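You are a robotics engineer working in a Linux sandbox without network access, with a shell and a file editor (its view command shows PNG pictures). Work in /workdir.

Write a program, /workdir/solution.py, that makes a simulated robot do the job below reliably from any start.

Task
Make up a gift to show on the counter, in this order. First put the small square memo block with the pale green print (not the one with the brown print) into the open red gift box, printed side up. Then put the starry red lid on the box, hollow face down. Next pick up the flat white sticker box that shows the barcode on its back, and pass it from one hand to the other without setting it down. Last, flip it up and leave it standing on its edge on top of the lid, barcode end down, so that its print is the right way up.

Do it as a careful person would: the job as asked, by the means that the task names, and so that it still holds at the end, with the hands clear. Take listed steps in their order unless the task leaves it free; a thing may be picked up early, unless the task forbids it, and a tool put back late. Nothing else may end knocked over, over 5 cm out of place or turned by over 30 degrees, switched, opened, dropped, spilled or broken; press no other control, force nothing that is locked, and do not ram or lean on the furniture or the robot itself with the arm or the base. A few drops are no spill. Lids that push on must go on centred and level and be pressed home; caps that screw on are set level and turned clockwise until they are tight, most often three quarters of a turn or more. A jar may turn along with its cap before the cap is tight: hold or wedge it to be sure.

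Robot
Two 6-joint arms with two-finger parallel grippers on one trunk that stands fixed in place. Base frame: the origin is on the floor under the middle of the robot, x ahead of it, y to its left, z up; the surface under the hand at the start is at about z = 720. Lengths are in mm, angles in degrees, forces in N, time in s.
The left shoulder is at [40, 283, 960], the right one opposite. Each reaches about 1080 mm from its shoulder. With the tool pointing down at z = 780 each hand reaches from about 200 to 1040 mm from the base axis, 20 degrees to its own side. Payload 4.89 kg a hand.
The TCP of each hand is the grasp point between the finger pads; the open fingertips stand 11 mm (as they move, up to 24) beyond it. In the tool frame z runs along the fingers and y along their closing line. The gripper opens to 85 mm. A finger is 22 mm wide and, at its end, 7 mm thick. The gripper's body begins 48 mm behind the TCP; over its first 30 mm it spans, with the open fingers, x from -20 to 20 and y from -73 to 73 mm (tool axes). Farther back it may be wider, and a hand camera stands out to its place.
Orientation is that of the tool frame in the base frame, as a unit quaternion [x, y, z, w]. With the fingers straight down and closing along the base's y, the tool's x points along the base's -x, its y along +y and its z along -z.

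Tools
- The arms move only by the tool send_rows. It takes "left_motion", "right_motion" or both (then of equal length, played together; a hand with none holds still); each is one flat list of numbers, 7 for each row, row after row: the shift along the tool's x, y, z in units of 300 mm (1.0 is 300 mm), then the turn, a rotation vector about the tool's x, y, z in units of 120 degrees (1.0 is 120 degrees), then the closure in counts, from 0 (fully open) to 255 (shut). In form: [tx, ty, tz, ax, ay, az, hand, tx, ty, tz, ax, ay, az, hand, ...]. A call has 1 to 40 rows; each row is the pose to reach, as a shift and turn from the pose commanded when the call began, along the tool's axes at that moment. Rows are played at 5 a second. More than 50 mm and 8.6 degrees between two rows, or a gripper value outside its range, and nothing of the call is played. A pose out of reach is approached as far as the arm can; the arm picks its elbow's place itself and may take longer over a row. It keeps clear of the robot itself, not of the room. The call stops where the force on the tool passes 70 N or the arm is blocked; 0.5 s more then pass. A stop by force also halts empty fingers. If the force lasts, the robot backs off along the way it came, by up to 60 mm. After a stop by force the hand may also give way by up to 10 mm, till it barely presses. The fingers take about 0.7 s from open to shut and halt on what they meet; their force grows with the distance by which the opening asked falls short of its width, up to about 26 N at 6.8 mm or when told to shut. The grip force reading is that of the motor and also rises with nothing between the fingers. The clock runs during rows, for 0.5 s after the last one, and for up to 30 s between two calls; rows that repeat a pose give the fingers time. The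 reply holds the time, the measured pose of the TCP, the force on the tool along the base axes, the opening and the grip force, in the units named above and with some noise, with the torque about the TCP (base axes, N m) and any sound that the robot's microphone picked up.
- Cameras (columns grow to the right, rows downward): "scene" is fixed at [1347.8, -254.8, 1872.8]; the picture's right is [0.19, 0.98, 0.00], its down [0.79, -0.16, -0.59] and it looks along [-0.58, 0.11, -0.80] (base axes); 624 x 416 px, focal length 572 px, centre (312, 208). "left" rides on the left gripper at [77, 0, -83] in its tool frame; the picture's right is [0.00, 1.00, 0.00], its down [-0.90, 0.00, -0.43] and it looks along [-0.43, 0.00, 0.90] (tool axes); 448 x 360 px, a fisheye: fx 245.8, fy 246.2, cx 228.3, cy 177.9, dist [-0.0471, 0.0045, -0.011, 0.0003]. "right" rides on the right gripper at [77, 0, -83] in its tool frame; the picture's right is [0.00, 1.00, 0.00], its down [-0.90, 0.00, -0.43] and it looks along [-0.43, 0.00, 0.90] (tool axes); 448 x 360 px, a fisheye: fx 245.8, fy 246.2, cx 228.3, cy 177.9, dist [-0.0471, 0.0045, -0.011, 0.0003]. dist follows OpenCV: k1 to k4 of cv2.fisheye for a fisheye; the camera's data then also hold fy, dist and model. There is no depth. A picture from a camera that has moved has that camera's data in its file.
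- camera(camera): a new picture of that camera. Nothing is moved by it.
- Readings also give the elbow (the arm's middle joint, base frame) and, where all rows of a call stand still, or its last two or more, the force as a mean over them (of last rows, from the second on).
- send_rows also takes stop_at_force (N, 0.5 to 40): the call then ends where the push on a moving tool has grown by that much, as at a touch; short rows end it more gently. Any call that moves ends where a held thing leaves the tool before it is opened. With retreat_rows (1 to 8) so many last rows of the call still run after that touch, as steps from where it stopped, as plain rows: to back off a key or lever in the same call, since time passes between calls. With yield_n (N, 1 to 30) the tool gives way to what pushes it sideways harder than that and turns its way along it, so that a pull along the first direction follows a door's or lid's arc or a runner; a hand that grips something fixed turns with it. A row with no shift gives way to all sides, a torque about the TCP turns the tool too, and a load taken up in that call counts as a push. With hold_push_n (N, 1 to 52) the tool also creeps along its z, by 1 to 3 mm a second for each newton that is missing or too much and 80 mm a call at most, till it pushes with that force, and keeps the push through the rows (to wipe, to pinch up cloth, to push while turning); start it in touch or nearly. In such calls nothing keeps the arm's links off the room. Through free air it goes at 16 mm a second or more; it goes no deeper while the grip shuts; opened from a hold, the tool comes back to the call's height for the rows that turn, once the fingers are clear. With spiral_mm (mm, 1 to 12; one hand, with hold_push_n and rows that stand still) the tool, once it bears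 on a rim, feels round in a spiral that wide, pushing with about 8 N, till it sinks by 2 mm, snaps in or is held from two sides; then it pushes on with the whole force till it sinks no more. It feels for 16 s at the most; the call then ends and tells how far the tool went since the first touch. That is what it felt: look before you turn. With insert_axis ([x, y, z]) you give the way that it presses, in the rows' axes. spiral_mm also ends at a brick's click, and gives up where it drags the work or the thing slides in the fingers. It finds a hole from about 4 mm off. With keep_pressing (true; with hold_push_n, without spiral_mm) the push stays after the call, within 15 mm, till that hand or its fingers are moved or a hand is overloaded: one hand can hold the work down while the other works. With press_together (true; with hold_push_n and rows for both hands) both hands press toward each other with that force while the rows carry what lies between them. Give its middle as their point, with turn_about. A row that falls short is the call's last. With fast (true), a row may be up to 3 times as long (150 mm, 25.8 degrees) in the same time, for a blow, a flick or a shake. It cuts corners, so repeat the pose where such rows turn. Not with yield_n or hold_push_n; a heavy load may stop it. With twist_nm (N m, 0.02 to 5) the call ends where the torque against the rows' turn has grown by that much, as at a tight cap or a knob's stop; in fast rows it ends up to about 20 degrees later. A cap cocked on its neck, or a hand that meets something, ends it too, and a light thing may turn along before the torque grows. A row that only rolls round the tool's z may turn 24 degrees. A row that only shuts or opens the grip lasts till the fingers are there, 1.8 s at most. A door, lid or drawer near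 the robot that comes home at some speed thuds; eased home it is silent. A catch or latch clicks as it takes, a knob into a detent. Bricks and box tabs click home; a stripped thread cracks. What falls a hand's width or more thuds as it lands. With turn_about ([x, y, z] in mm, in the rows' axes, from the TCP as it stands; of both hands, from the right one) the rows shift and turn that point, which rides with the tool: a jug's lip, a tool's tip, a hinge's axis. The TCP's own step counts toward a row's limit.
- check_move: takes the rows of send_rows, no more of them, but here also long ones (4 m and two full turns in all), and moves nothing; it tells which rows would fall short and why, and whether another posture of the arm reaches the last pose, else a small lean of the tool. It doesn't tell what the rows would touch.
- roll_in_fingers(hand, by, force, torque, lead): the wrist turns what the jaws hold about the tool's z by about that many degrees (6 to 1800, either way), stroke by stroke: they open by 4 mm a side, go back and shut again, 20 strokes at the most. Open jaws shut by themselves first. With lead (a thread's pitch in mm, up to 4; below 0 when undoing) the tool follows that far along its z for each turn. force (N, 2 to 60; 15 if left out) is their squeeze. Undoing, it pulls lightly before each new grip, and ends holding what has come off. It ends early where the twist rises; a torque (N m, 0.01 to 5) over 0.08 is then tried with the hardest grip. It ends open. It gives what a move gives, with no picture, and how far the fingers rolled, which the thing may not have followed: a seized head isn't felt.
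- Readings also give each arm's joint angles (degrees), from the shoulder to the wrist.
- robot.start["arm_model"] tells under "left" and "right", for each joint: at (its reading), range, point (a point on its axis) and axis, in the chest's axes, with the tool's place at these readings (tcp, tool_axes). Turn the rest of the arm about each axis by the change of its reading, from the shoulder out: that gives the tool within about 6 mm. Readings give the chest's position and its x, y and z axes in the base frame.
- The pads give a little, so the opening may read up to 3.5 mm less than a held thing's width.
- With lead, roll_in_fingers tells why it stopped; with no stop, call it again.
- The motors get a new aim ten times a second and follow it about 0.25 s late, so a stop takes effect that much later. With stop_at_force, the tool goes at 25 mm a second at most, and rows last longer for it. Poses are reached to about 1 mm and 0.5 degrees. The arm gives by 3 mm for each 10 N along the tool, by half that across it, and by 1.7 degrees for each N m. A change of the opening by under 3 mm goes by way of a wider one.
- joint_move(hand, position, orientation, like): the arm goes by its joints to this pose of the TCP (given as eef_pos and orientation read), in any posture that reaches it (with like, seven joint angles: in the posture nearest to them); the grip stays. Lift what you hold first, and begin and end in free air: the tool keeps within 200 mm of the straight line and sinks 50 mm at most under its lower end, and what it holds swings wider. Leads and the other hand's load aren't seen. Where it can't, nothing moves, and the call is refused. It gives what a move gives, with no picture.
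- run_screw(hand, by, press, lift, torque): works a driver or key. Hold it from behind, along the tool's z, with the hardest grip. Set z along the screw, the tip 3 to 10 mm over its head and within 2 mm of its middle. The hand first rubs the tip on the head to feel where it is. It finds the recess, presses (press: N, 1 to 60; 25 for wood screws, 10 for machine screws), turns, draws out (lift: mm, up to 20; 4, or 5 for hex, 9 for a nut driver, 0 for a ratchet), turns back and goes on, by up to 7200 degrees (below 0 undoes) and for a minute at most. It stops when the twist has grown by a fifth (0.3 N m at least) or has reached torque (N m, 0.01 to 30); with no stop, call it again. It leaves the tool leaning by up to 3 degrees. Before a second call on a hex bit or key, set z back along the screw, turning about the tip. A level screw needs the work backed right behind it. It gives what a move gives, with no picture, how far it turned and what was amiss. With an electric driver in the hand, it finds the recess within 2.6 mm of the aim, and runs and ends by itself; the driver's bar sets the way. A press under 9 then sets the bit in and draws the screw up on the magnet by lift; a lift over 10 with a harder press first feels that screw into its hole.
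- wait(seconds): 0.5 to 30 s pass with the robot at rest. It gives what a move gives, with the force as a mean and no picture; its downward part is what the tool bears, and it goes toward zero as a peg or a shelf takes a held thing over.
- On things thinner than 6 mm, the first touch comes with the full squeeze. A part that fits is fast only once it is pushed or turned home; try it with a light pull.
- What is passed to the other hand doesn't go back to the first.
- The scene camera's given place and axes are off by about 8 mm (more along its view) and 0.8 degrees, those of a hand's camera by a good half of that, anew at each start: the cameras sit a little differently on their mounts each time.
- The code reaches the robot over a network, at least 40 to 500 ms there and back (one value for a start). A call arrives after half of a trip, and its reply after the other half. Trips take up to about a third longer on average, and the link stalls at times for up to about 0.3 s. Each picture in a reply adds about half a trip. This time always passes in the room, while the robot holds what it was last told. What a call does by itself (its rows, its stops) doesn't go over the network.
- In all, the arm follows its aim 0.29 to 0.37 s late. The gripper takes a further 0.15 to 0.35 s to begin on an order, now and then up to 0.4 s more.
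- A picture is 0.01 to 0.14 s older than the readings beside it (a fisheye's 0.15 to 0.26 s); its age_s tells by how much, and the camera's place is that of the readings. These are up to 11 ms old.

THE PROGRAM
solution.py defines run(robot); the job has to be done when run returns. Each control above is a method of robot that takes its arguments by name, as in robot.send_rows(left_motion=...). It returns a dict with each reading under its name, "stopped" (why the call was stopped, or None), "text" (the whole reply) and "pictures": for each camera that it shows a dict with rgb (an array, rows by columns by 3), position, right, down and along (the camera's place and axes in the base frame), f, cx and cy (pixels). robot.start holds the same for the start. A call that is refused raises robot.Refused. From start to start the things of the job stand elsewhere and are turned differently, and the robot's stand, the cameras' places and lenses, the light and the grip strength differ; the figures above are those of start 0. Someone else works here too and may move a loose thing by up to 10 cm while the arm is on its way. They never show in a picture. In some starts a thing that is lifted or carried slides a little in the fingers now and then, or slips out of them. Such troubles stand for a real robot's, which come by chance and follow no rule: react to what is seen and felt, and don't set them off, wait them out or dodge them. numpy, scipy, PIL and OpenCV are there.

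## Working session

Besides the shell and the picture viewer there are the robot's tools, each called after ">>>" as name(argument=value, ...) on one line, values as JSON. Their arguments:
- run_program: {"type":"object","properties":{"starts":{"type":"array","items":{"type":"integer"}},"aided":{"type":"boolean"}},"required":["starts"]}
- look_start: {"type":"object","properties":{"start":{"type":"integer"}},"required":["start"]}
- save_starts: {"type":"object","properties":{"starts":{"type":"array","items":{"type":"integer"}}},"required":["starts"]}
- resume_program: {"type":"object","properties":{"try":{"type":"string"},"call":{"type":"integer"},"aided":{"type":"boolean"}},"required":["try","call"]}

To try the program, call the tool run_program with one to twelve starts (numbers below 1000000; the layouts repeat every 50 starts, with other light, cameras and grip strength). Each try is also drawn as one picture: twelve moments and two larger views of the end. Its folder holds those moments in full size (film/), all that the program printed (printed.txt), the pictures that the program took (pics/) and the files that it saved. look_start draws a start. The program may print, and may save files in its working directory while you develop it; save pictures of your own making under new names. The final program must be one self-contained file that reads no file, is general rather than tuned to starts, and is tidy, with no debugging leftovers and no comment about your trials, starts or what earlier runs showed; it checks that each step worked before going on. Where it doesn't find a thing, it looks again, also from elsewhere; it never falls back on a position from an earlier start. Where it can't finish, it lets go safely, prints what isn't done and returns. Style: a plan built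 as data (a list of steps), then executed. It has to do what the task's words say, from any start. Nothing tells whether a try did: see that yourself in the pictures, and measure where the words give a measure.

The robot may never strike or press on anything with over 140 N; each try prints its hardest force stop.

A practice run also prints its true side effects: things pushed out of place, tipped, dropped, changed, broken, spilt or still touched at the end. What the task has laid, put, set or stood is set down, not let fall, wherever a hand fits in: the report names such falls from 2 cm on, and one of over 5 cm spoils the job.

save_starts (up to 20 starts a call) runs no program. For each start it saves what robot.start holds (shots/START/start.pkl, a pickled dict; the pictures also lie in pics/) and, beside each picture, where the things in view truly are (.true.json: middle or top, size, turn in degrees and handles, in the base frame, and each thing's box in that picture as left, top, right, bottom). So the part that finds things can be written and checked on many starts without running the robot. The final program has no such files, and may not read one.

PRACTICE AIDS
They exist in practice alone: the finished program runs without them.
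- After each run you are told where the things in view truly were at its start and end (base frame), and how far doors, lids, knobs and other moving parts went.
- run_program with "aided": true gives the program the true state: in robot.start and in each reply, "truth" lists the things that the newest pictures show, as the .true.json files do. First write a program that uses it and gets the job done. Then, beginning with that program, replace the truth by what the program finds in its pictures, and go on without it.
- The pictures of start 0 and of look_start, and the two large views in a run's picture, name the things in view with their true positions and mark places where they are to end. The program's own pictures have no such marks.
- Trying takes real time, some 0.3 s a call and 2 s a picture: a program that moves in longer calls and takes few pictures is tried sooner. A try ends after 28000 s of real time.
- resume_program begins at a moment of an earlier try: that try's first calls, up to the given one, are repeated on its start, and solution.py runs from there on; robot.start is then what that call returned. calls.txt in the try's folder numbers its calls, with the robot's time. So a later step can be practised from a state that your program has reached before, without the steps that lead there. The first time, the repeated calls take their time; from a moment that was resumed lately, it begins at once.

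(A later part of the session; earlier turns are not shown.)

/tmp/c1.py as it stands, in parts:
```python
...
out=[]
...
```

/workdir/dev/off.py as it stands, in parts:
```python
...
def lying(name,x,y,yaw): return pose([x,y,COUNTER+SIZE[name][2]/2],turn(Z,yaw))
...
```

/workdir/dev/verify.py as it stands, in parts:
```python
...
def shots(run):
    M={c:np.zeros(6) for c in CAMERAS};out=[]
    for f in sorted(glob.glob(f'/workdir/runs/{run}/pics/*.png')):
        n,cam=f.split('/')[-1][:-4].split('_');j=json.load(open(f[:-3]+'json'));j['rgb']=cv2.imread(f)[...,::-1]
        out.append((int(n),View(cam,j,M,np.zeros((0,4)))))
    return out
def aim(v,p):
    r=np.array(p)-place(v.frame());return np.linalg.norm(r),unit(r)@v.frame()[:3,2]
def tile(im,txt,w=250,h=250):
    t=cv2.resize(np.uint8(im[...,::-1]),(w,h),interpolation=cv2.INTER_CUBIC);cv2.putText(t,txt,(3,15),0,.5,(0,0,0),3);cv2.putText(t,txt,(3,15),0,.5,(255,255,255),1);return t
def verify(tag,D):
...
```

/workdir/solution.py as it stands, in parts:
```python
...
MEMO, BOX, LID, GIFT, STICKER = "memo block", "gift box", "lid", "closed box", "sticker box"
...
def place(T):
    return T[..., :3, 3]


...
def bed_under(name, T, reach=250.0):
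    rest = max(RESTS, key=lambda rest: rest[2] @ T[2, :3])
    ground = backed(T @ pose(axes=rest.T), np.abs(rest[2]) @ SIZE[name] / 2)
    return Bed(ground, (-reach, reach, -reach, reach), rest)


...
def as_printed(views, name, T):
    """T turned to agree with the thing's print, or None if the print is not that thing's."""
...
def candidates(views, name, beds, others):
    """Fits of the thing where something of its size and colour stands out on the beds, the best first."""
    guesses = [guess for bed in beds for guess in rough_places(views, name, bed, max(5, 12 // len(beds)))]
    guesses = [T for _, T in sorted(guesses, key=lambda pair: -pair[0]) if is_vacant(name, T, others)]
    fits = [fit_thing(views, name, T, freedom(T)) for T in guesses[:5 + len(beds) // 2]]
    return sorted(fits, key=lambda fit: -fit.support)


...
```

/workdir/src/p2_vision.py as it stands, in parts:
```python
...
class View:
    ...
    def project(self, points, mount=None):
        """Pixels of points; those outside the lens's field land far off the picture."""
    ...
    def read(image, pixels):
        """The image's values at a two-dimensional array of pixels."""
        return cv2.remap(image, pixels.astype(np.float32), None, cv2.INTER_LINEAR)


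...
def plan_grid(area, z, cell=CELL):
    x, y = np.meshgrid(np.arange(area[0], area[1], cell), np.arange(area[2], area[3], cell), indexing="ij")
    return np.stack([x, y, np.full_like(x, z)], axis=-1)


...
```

```bash
cd /workdir; export OMP_NUM_THREADS=1 OPENBLAS_NUM_THREADS=1
python - <<'EOF'
exec(open('/workdir/dev/verify.py').read())
verify('035',{4021:((804,153),(801,115),21),4122:((668,-65),(667,-64),0),4224:((783,38),(755,67),-55),4325:((629,95),(627,95),44),4427:((633,-62),(609,-30),4),4528:((765,-57),(738,-90),30),4632:((852,-50),(852,-49),-5),4733:((654,-22),(653,-20),-28)})
cv2.imwrite('/workdir/dev/check_035.png',cv2.resize(np.hstack([cv2.imread(f'/workdir/dev/check_035{k}.png') for k in 'ab']),None,fx=.64,fy=.64,interpolation=cv2.INTER_AREA))
EOF
```

```text
(no output)
```

View /workdir/dev/check_035.png

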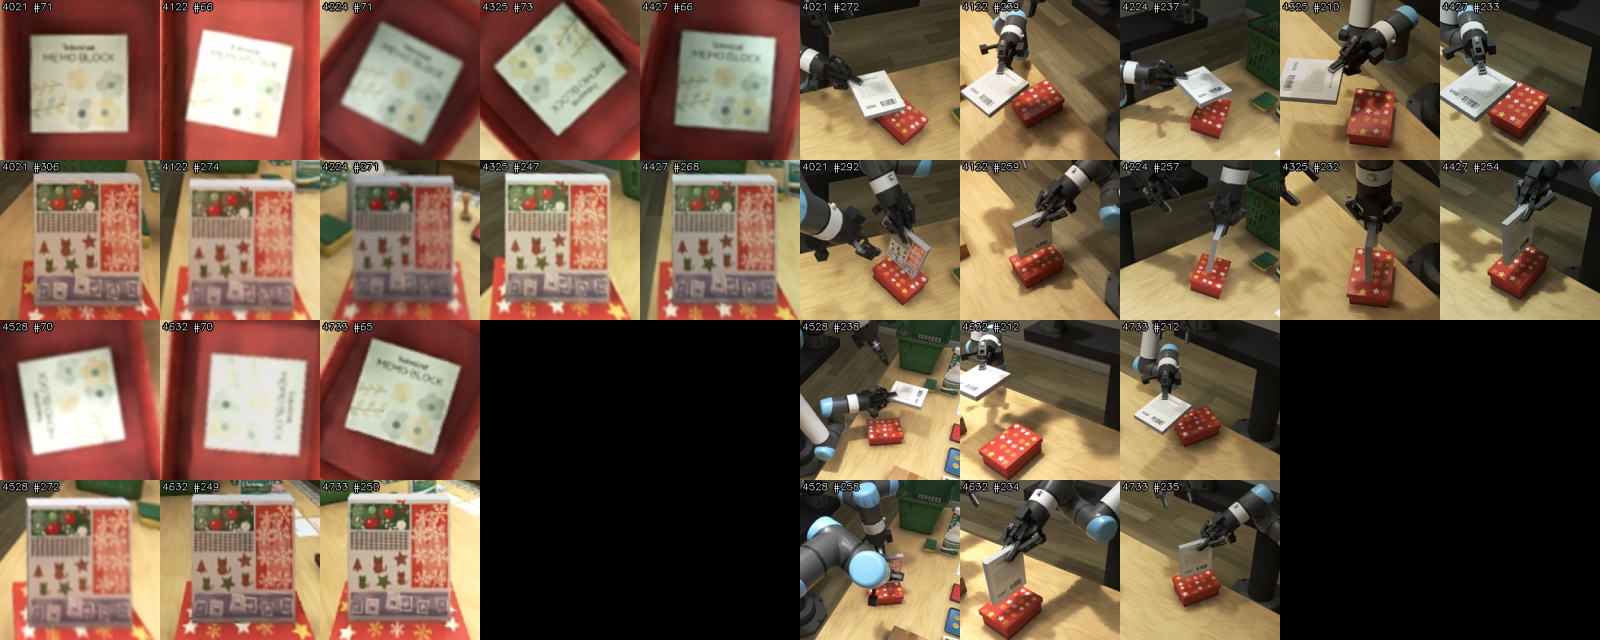

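>>> run_program(starts=[5035,5136,5240,5341,5442,5547,5648,5749])

```text
start 5035: the program ran to its end; ended at 457 s after 222 calls; force stops 0; side effects: none; picture: runs/036_start5035/film.png
truly, at the start (base frame, mm): memo block middle [932.0, 61.0, 731.0], turned 30.0 degrees; red gift box top [723.0, 14.0, 721.0], turned 39.0 degrees; gift box lid middle [751.0, -367.0, 730.0], turned -26.0 degrees; red gift box middle [723.0, 14.0, 750.0], turned 39.0 degrees; winter sticker box middle [691.0, 230.0, 729.0], turned -90.0 degrees; shopping basket right handle middle [781.0, 503.0, 954.0], turned to 90.0 degrees (shut 90.0, open -12.0); spray bottle trigger middle [978.0, 375.0, 945.0], turned to -0.0 degrees (shut 0.0, open 20.0); sponge middle [905.0, 370.0, 736.0]; spray bottle middle [1015.0, 375.0, 855.0], turned 0.0 degrees; shopping basket middle [780.0, 665.0, 835.0], turned -90.0 degrees; parcel middle [960.0, -370.0, 755.0], turned -93.0 degrees; marker pen middle [932.0, -525.0, 729.0], turned -15.0 degrees
truly, at the end (base frame, mm): gift box lid middle [721.0, 16.0, 772.0], turned 39.0 degrees; red gift box middle [723.0, 15.0, 750.0], turned 39.0 degrees; winter sticker box middle [721.0, 18.0, 856.0], turned -141.0 degrees; shopping basket right handle middle [781.0, 503.0, 954.0], turned to 90.0 degrees (shut 90.0, open -12.0)
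truly, parts that move: shopping basket right handle turns from 90 (shut) to -12 (open) degrees: 90 at the start, 90 to 90 on the way, 90 at the end; spray bottle trigger turns from 0 (shut) to 20 (open) degrees: -0 at the start, -0 to -0 on the way, -0 at the end; shopping basket left handle turns from 90 (shut) to -12 (open) degrees: 90 at the start, 90 to 90 on the way, 90 at the end
The gift is made up.

start 5136: the program ran to its end; ended at 359 s after 223 calls; force stops 0; side effects: none; picture: runs/036_start5136/film.png
truly, at the start (base frame, mm): memo block middle [783.0, -30.0, 731.0], turned 76.0 degrees; red gift box top [730.0, 116.0, 721.0], turned 103.0 degrees; gift box lid middle [721.0, -321.0, 730.0], turned 63.0 degrees; red gift box middle [730.0, 116.0, 750.0], turned 103.0 degrees; winter sticker box middle [691.0, 280.0, 729.0], turned -90.0 degrees; shopping basket right handle middle [781.0, 553.0, 954.0], turned to 90.0 degrees (shut 90.0, open -12.0)
truly, at the end (base frame, mm): gift box lid middle [729.0, 117.0, 772.0], turned 104.0 degrees; red gift box middle [730.0, 117.0, 750.0], turned 103.0 degrees; winter sticker box middle [732.0, 117.0, 856.0], turned 104.0 degrees; shopping basket right handle middle [781.0, 553.0, 954.0], turned to 90.0 degrees (shut 90.0, open -12.0)
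truly, parts that move: shopping basket right handle turns from 90 (shut) to -12 (open) degrees: 90 at the start, 90 to 90 on the way, 90 at the end; spray bottle trigger turns from 0 (shut) to 20 (open) degrees: -0 at the start, -0 to -0 on the way, -0 at the end; shopping basket left handle turns from 90 (shut) to -12 (open) degrees: 90 at the start, 90 to 90 on the way, 90 at the end
The gift is made up.

start 5240: the program ran to its end; ended at 413 s after 241 calls; force stops 0; side effects: none; picture: runs/036_start5240/film.png
truly, at the start (base frame, mm): memo block middle [927.0, 38.0, 731.0], turned -175.0 degrees; red gift box top [687.0, -21.0, 721.0], turned 146.0 degrees; gift box lid middle [767.0, -291.0, 730.0], turned -53.0 degrees; red gift box middle [687.0, -21.0, 750.0], turned 146.0 degrees; winter sticker box middle [691.0, 230.0, 729.0], turned -90.0 degrees; shopping basket right handle middle [781.0, 503.0, 954.0], turned to 90.0 degrees (shut 90.0, open -12.0); parcel middle [960.0, -370.0, 755.0], turned -93.0 degrees; sponge middle [905.0, 370.0, 736.0]; marker pen middle [932.0, -525.0, 729.0], turned -15.0 degrees
truly, at the end (base frame, mm): gift box lid middle [726.0, -20.0, 772.0], turned -53.0 degrees; red gift box middle [726.0, -21.0, 750.0], turned 126.0 degrees; winter sticker box middle [727.0, -19.0, 856.0], turned -53.0 degrees; shopping basket right handle middle [781.0, 503.0, 954.0], turned to 90.0 degrees (shut 90.0, open -12.0)
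truly, parts that move: shopping basket right handle turns from 90 (shut) to -12 (open) degrees: 90 at the start, 90 to 90 on the way, 90 at the end; spray bottle trigger turns from 0 (shut) to 20 (open) degrees: -0 at the start, -0 to -0 on the way, -0 at the end; shopping basket left handle turns from 90 (shut) to -12 (open) degrees: 90 at the start, 90 to 90 on the way, 90 at the end
The gift is made up.

start 5341: the program ran to its end; ended at 479 s after 272 calls; force stops 0; side effects: none; picture: runs/036_start5341/film.png
truly, at the start (base frame, mm): memo block middle [674.0, -9.0, 731.0], turned 118.0 degrees; red gift box top [584.0, 122.0, 721.0], turned 172.0 degrees; gift box lid middle [651.0, -303.0, 730.0], turned -102.0 degrees; red gift box middle [584.0, 122.0, 750.0], turned 172.0 degrees; winter sticker box middle [591.0, 280.0, 729.0], turned -90.0 degrees; shopping basket right handle middle [681.0, 553.0, 954.0], turned to 90.0 degrees (shut 90.0, open -12.0); spray bottle trigger middle [878.0, 425.0, 945.0], turned to -0.0 degrees (shut 0.0, open 20.0); sponge middle [805.0, 420.0, 736.0]; spray bottle middle [915.0, 425.0, 855.0], turned 0.0 degrees; parcel middle [860.0, -320.0, 755.0], turned -93.0 degrees; shopping basket middle [680.0, 715.0, 835.0], turned -90.0 degrees
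truly, at the end (base frame, mm): red gift box top [584.0, 122.0, 721.0], turned 172.0 degrees; gift box lid middle [584.0, 124.0, 772.0], turned 172.0 degrees; red gift box middle [584.0, 122.0, 750.0], turned 172.0 degrees; winter sticker box middle [584.0, 123.0, 856.0], turned -8.0 degrees; shopping basket right handle middle [681.0, 553.0, 954.0], turned to 90.0 degrees (shut 90.0, open -12.0); shopping basket middle [680.0, 715.0, 835.0], turned -90.0 degrees
truly, parts that move: shopping basket right handle turns from 90 (shut) to -12 (open) degrees: 90 at the start, 90 to 90 on the way, 90 at the end; spray bottle trigger turns from 0 (shut) to 20 (open) degrees: -0 at the start, -0 to -0 on the way, -0 at the end
put the memo block into the gift box: stopped in row 8 (left hand): the held thing left the tool; the commanded pose is now the measured one
put the memo block into the gift box: a hand met something on its way
The gift is made up.

start 5442: the program ran to its end; ended at 367 s after 215 calls; force stops 0; side effects: none; picture: runs/036_start5442/film.png
truly, at the start (base frame, mm): memo block middle [840.0, 92.0, 731.0], turned -52.0 degrees; red gift box top [693.0, 65.0, 721.0], turned -10.0 degrees; gift box lid middle [678.0, -161.0, 730.0], turned -160.0 degrees; red gift box middle [693.0, 65.0, 750.0], turned -10.0 degrees; winter sticker box middle [591.0, 230.0, 729.0], turned -90.0 degrees; shopping basket right handle middle [681.0, 503.0, 954.0], turned to 90.0 degrees (shut 90.0, open -12.0); spray bottle trigger middle [878.0, 375.0, 945.0], turned to -0.0 degrees (shut 0.0, open 20.0); sponge middle [805.0, 370.0, 736.0]; spray bottle middle [915.0, 375.0, 855.0], turned 0.0 degrees; shopping basket middle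 [680.0, 665.0, 835.0], turned -90.0 degrees
truly, at the end (base frame, mm): gift box lid middle [689.0, 65.0, 772.0], turned 170.0 degrees; red gift box middle [690.0, 65.0, 750.0], turned -10.0 degrees; winter sticker box middle [690.0, 66.0, 856.0], turned -10.0 degrees; shopping basket right handle middle [681.0, 503.0, 954.0], turned to 90.0 degrees (shut 90.0, open -12.0); shopping basket middle [680.0, 665.0, 835.0], turned -90.0 degrees
truly, parts that move: shopping basket right handle turns from 90 (shut) to -12 (open) degrees: 90 at the start, 90 to 90 on the way, 90 at the end; spray bottle trigger turns from 0 (shut) to 20 (open) degrees: -0 at the start, -0 to -0 on the way, -0 at the end; shopping basket left handle turns from 90 (shut) to -12 (open) degrees: 90 at the start, 90 to 90 on the way, 90 at the end
The gift is made up.

start 5547: the program ran to its end; ended at 407 s after 245 calls; force stops 0; side effects: none; picture: runs/036_start5547/film.png
truly, at the start (base frame, mm): memo block middle [902.0, -114.0, 731.0], turned 41.0 degrees; red gift box top [719.0, -24.0, 721.0], turned -24.0 degrees; gift box lid middle [644.0, -280.0, 730.0], turned 145.0 degrees; red gift box middle [719.0, -24.0, 750.0], turned -24.0 degrees; winter sticker box middle [641.0, 180.0, 729.0], turned -90.0 degrees; shopping basket right handle middle [731.0, 453.0, 954.0], turned to 90.0 degrees (shut 90.0, open -12.0); spray bottle trigger middle [928.0, 325.0, 945.0], turned to -0.0 degrees (shut 0.0, open 20.0); parcel middle [910.0, -420.0, 755.0], turned -93.0 degrees; sponge middle [855.0, 320.0, 736.0]; spray bottle middle [965.0, 325.0, 855.0], turned 0.0 degrees; marker pen middle [882.0, -575.0, 729.0], turned -15.0 degrees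; shopping basket middle [730.0, 615.0, 835.0], turned -90.0 degrees; memo block middle [1078.0, -280.0, 731.0], turned -86.0 degrees
truly, at the end (base frame, mm): gift box lid middle [719.0, -26.0, 772.0], turned 156.0 degrees; red gift box middle [720.0, -25.0, 750.0], turned -24.0 degrees; winter sticker box middle [720.0, -22.0, 856.0], turned -24.0 degrees; shopping basket right handle middle [731.0, 453.0, 954.0], turned to 90.0 degrees (shut 90.0, open -12.0); shopping basket middle [730.0, 615.0, 835.0], turned -90.0 degrees
truly, parts that move: shopping basket right handle turns from 90 (shut) to -12 (open) degrees: 90 at the start, 90 to 90 on the way, 90 at the end; spray bottle trigger turns from 0 (shut) to 20 (open) degrees: -0 at the start, -0 to -0 on the way, -0 at the end; shopping basket left handle turns from 90 (shut) to -12 (open) degrees: 90 at the start, 90 to 90 on the way, 90 at the end; sealer arm turns from -18 (shut) to 0 (open) degrees: -18 at the start, -18 to -18 on the way, -18 at the end
put the memo block into the gift box: stopped in row 8 (right hand): the held thing left the tool; the commanded pose is now the measured one
The gift is made up.

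start 5648: the program ran to its end; ended at 438 s after 237 calls; force stops 0; side effects: none; picture: runs/036_start5648/film.png
truly, at the start (base frame, mm): memo block middle [915.0, -26.0, 731.0], turned -112.0 degrees; red gift box top [721.0, 4.0, 721.0], turned 75.0 degrees; gift box lid middle [664.0, -228.0, 730.0], turned 128.0 degrees; red gift box middle [721.0, 4.0, 750.0], turned 75.0 degrees; winter sticker box middle [591.0, 230.0, 729.0], turned -90.0 degrees; parcel middle [860.0, -370.0, 755.0], turned -93.0 degrees; shopping basket right handle middle [681.0, 503.0, 954.0], turned to 90.0 degrees (shut 90.0, open -12.0); spray bottle trigger middle [878.0, 375.0, 945.0], turned to -0.0 degrees (shut 0.0, open 20.0); marker pen middle [832.0, -525.0, 729.0], turned -15.0 degrees; sponge middle [805.0, 370.0, 736.0]; pen pot middle [950.0, -528.0, 769.0], turned -90.0 degrees; spray bottle middle [915.0, 375.0, 855.0], turned 0.0 degrees; memo block middle [1028.0, -230.0, 731.0], turned -86.0 degrees; empty tape core middle [1020.0, -400.0, 730.0], turned -90.0 degrees; two-unit coin middle [1032.0, -120.0, 725.0], turned -60.0 degrees; coin dish middle [1032.0, -100.0, 727.0], turned -90.0 degrees
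truly, at the end (base frame, mm): gift box lid middle [719.0, 3.0, 772.0], turned 75.0 degrees; red gift box middle [720.0, 4.0, 750.0], turned 75.0 degrees; winter sticker box middle [724.0, 3.0, 856.0], turned -106.0 degrees; shopping basket right handle middle [681.0, 503.0, 954.0], turned to 90.0 degrees (shut 90.0, open -12.0); shopping basket middle [680.0, 665.0, 835.0], turned -90.0 degrees
truly, parts that move: shopping basket right handle turns from 90 (shut) to -12 (open) degrees: 90 at the start, 90 to 90 on the way, 90 at the end; spray bottle trigger turns from 0 (shut) to 20 (open) degrees: -0 at the start, -0 to -0 on the way, -0 at the end; shopping basket left handle turns from 90 (shut) to -12 (open) degrees: 90 at the start, 90 to 90 on the way, 90 at the end; sealer time dial turns from -60 (shut) to 60 (open) degrees: -60 at the start, -60 to -60 on the way, -60 at the end; sealer arm turns from -18 (shut) to 0 (open) degrees: -18 at the start, -18 to -18 on the way, -18 at the end; embossing lever turns from -30 (shut) to 0 (open) degrees: -30 at the start, -30 to -30 on the way, -30 at the end
put the memo block into the gift box: a hand met something on its way
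The gift is made up.

start 5749: the program ran to its end; ended at 512 s after 268 calls; force stops 0; side effects: none; picture: runs/036_start5749/film.png
truly, at the start (base frame, mm): memo block middle [874.0, -21.0, 731.0], turned -178.0 degrees; red gift box top [705.0, -62.0, 721.0], turned 9.0 degrees; gift box lid middle [615.0, -384.0, 730.0], turned 120.0 degrees; red gift box middle [705.0, -62.0, 750.0], turned 9.0 degrees; winter sticker box middle [591.0, 180.0, 729.0], turned -90.0 degrees; shopping basket right handle middle [681.0, 453.0, 954.0], turned to 90.0 degrees (shut 90.0, open -12.0); parcel middle [860.0, -420.0, 755.0], turned -93.0 degrees; sponge middle [805.0, 320.0, 736.0]; spray bottle middle [915.0, 325.0, 855.0], turned 0.0 degrees; marker pen middle [832.0, -575.0, 729.0], turned -15.0 degrees
truly, at the end (base frame, mm): gift box lid middle [667.0, -62.0, 772.0], turned -151.0 degrees; red gift box middle [669.0, -63.0, 750.0], turned 29.0 degrees; winter sticker box middle [666.0, -60.0, 856.0], turned -151.0 degrees; shopping basket right handle middle [681.0, 453.0, 954.0], turned to 90.0 degrees (shut 90.0, open -12.0); shopping basket middle [680.0, 615.0, 835.0], turned -90.0 degrees; shopping basket left handle middle [681.0, 777.0, 954.0], turned to 90.0 degrees (shut 90.0, open -12.0)
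truly, parts that move: shopping basket right handle turns from 90 (shut) to -12 (open) degrees: 90 at the start, 90 to 90 on the way, 90 at the end; spray bottle trigger turns from 0 (shut) to 20 (open) degrees: -0 at the start, -0 to -0 on the way, -0 at the end; shopping basket left handle turns from 90 (shut) to -12 (open) degrees: 90 at the start, 90 to 90 on the way, 90 at the end
put the lid on the gift box: a hand met something on its way
The gift is made up.
```

```bash
cd /workdir; export OMP_NUM_THREADS=1 OPENBLAS_NUM_THREADS=1
python - <<'EOF'
exec(open('/workdir/dev/verify.py').read())
verify('036',{5035:((723,14),(721,18),-141),5136:((730,116),(732,117),104),5240:((687,-21),(727,-19),-53),5341:((584,122),(584,123),-8),5442:((693,65),(690,66),-10),5547:((719,-24),(720,-22),-24),5648:((721,4),(724,3),-106),5749:((705,-62),(666,-60),-151)})
cv2.imwrite('/workdir/dev/check_036.png',cv2.resize(np.hstack([cv2.imread(f'/workdir/dev/check_036{k}.png') for k in 'ab']),None,fx=.64,fy=.64,interpolation=cv2.INTER_AREA))
EOF
grep -v "made up" runs/03[2-6]_start*/printed.txt | sed 's#runs/##; s#/printed.txt##' | cut -c1-130 | sort -t: -k2; echo; grep -lv "made up" runs/03[2-6]_start*/printed.txt | wc -l; md5sum solution.py runs/03[2-6]_start*/solution.py | cut -c1-32 | sort | uniq -c; ls -d runs/03[2-6]_start* | sed 's/.*start//' | awk '{print $1%50}' | sort -nu | wc -l
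```

```text
032_start93:pick up the sticker box: the sticker box is not where it was
033_start917:pick up the sticker box: the sticker box is not where it was
034_start2204:pick up the sticker box: the sticker box is not where it was
034_start2510:pick up the sticker box: the sticker box is not where it was
032_start84:put the lid on the gift box: a hand met something on its way
032_start87:put the lid on the gift box: a hand met something on its way
033_start1226:put the lid on the gift box: a hand met something on its way
033_start609:put the lid on the gift box: a hand met something on its way
034_start2815:put the lid on the gift box: a hand met something on its way
036_start5749:put the lid on the gift box: a hand met something on its way
034_start3119:put the lid on the gift box: the lid is not where it was
032_start80:put the memo block into the gift box: a hand met something on its way
033_start200:put the memo block into the gift box: a hand met something on its way
033_start814:put the memo block into the gift box: a hand met something on its way
034_start2306:put the memo block into the gift box: a hand met something on its way
036_start5341:put the memo block into the gift box: a hand met something on its way
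036_start5648:put the memo block into the gift box: a hand met something on its way
034_start2916:put the memo block into the gift box: stopped in row 13 (right hand): the held thing left the tool; the commanded po
034_start2815:put the memo block into the gift box: stopped in row 8 (left hand): the held thing left the tool; the commanded pose
036_start5341:put the memo block into the gift box: stopped in row 8 (left hand): the held thing left the tool; the commanded pose
036_start5547:put the memo block into the gift box: stopped in row 8 (right hand): the held thing left the tool; the commanded pos
033_start917:put the memo block into the gift box: stopped in row 9 (right hand): the held thing left the tool; the commanded pose
032_start81:put the memo block into the gift box: the left hand missed the memo block
033_start303:put the memo block into the gift box: the left hand missed the memo block
034_start2102:put the memo block into the gift box: the left hand missed the memo block

22
     51 afbfa794a8be0bb9b37245401a824108
50
```

View /workdir/dev/check_036.png

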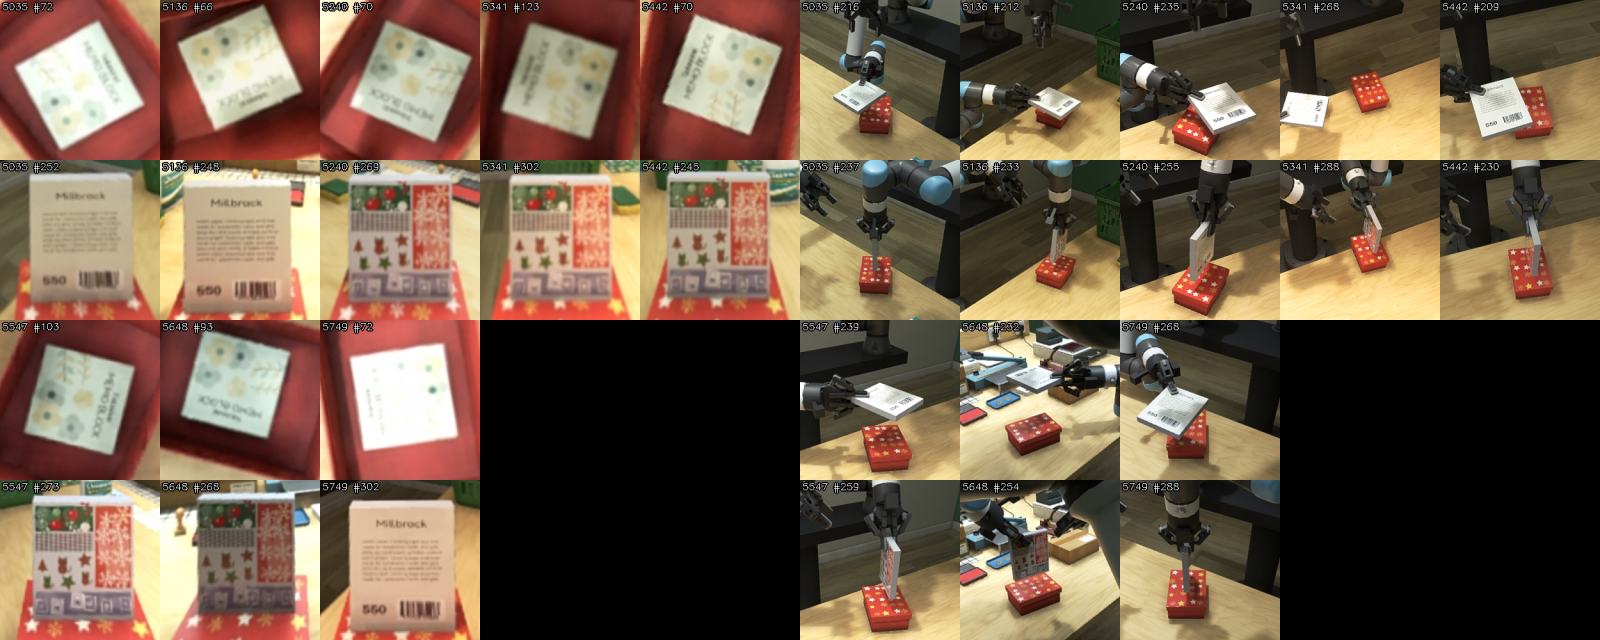

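```bash
cd /workdir; export OMP_NUM_THREADS=1 OPENBLAS_NUM_THREADS=1
cat > /tmp/m.py <<'EOF'
exec(open('/workdir/dev/verify.py').read())
from multiprocessing import Pool
J=[('032_start80',MEMO,979,-72),('033_start200',MEMO,860,27),('033_start814',MEMO,1027,-214),('034_start2306',MEMO,789,192),('036_start5648',MEMO,915,-26),
('032_start81',MEMO,940,135),('033_start303',MEMO,1000,190),('034_start2102',MEMO,735,53),
('036_start5341',MEMO,674,-9),('034_start2916',MEMO,874,-83),('034_start2815',MEMO,705,-114),('036_start5547',MEMO,902,-114),('033_start917',MEMO,951,-22),
('032_start84',LID,715,-167),('032_start87',LID,592,-347),('033_start1226',LID,631,-498),('033_start609',LID,662,-450),('034_start2815',LID,613,-397),('036_start5749',LID,615,-384),('034_start3119',LID,676,-404),
('032_start93',STICKER,641,230),('033_start917',STICKER,641,230),('034_start2204',STICKER,641,230),('034_start2510',STICKER,691,180)]
def job(j):
    run,name,x,y=j;T0=lying(name,x,y,0);out=[]
    for n,v in shots(run):
        if n<42 or (name==MEMO and n>125) or v.camera=='scene' or aim(v,place(T0))[1]<.75: continue
        f=[f for f in candidates([v],name,[bed_under(name,T0,200)],{}) if f.support>.5 and f.firmness>=6 and np.linalg.norm(place(f.pose)-place(T0))<125 and as_printed([v],name,f.pose) is not None]
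        if f: out.append(f'#{n}:{np.linalg.norm(place(f[0].pose)-place(T0)):.0f}')
    return f'{run} {name}: '+' '.join(out)
with Pool(4) as p:
    for l in p.map(job,J): print(l)
EOF
timeout 500 python /tmp/m.py; sed -n 1,30p solution.py; grep -nE "LOG|truth|open\(|pickle|start [0-9]|\bprint\(" solution.py; cmp solution.py dev/final_032.py && echo same
```

```text
032_start80 memo block: #42:2 #54:71 #63:75
033_start200 memo block: #44:3 #56:50 #65:47 #89:109 #93:109 #100:108
033_start814 memo block: #44:4 #56:89 #62:88
034_start2306 memo block: #47:5 #60:72 #65:72
036_start5648 memo block: #47:6 #69:83
032_start81 memo block: #45:3 #59:92 #65:89
033_start303 memo block: #43:5
034_start2102 memo block: #45:4 #59:72 #65:73
036_start5341 memo block: #46:4 #64:6 #72:5 #82:3 #96:54 #101:56
034_start2916 memo block: #47:6 #68:14 #76:27 #86:25
034_start2815 memo block: #62:7 #70:4
036_start5547 memo block: #61:2 #69:2
033_start917 memo block: #45:10 #65:26 #73:33 #83:27
032_start84 lid: #96:2 #97:3 #140:74 #158:70 #159:68 #166:70 #183:70 #184:68 #189:72 #190:67
032_start87 lid: #92:5 #154:50 #160:50 #161:50
033_start1226 lid: #87:11 #88:6 #119:100 #139:97 #145:96 #151:101 #181:102
033_start609 lid: #91:7 #92:4 #153:59 #158:67
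034_start2815 lid: #62:10 #153:3 #187:100 #211:103
036_start5749 lid: #95:2 #112:92 #156:98 #163:103
034_start3119 lid: #96:5 #103:81 #118:83 #125:88 #153:82 #154:90 #160:96
032_start93 sticker box: #174:3 #189:90 #196:91 #204:93 #216:67 #227:73
033_start917 sticker box: #119:6 #202:8 #208:63 #217:62 #223:62 #232:63 #238:63 #244:82 #253:83 #287:107 #290:107
034_start2204 sticker box: #173:3 #179:78 #188:74 #195:74 #227:80
034_start2510 sticker box: #68:3 #73:3 #114:4 #122:4 #134:4 #141:8 #193:1 #262:5 #270:4 #281:3 #295:78 #302:82 #329:81
"""Makes up a gift on the counter with two arms.

The memo block goes into the gift box, the lid onto the box, and the sticker box is
passed from hand to hand and stood on the lid. The lid and the sticker box are wider
than a jaw: the lid is carried between both hands, and the sticker box is slid over the
counter's edge to be pinched there. Lengths are in mm, angles in degrees, forces in N.
"""
from copy import copy
from dataclasses import dataclass, replace
from itertools import islice, product
from typing import Callable

import cv2
import numpy as np
from scipy import ndimage
from scipy.spatial.transform import Rotation

COUNTER = 720.0
MEMO, BOX, LID, GIFT, STICKER = "memo block", "gift box", "lid", "closed box", "sticker box"
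RED = (BOX, LID, GIFT)
# A thing's frame lies in its middle, z through its upper face. The sticker box's z goes
# through its back and its x toward the barcode end.
SIZE = {
    MEMO: np.array([70.0, 70.0, 22.0]),
    BOX: np.array([150.0, 110.0, 60.0]),
    LID: np.array([158.0, 118.0, 20.0]),
    GIFT: np.array([158.0, 118.0, 62.0]),
    STICKER: np.array([148.0, 125.0, 18.0]),
}
WALL, FLOOR = 2.0, 4.0
2262:            print(f"{step.title}: {trouble}")
2274:            print("Not done:", "; ".join(step.title for step in PLAN[index:-1] or PLAN[-1:]))
2278:    print("The gift is made up.")
same
```

```bash
cd /workdir; export OMP_NUM_THREADS=1 OPENBLAS_NUM_THREADS=1; python - <<'EOF'
exec(open('/workdir/dev/verify.py').read())
g=plan_grid((850,1150,40,340),742.,1.2);T=[]
for n,v in shots('033_start303'):
    if 42<=n<=72 and v.camera!='scene':
        t=tile(v.read(v.rgb,v.project(g)),f'303 #{n} {v.camera}',300,300);cv2.drawMarker(t,(150,150),(255,0,0));T.append(t)
cv2.imwrite('/workdir/dev/t303.png',np.hstack(T))
EOF
```

```text
(no output)
```

View /workdir/dev/t303.png

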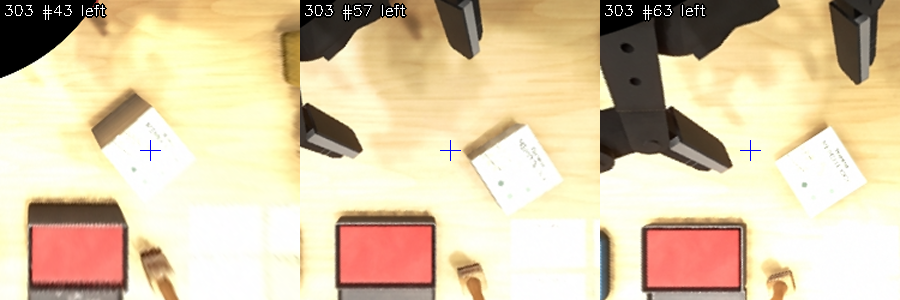

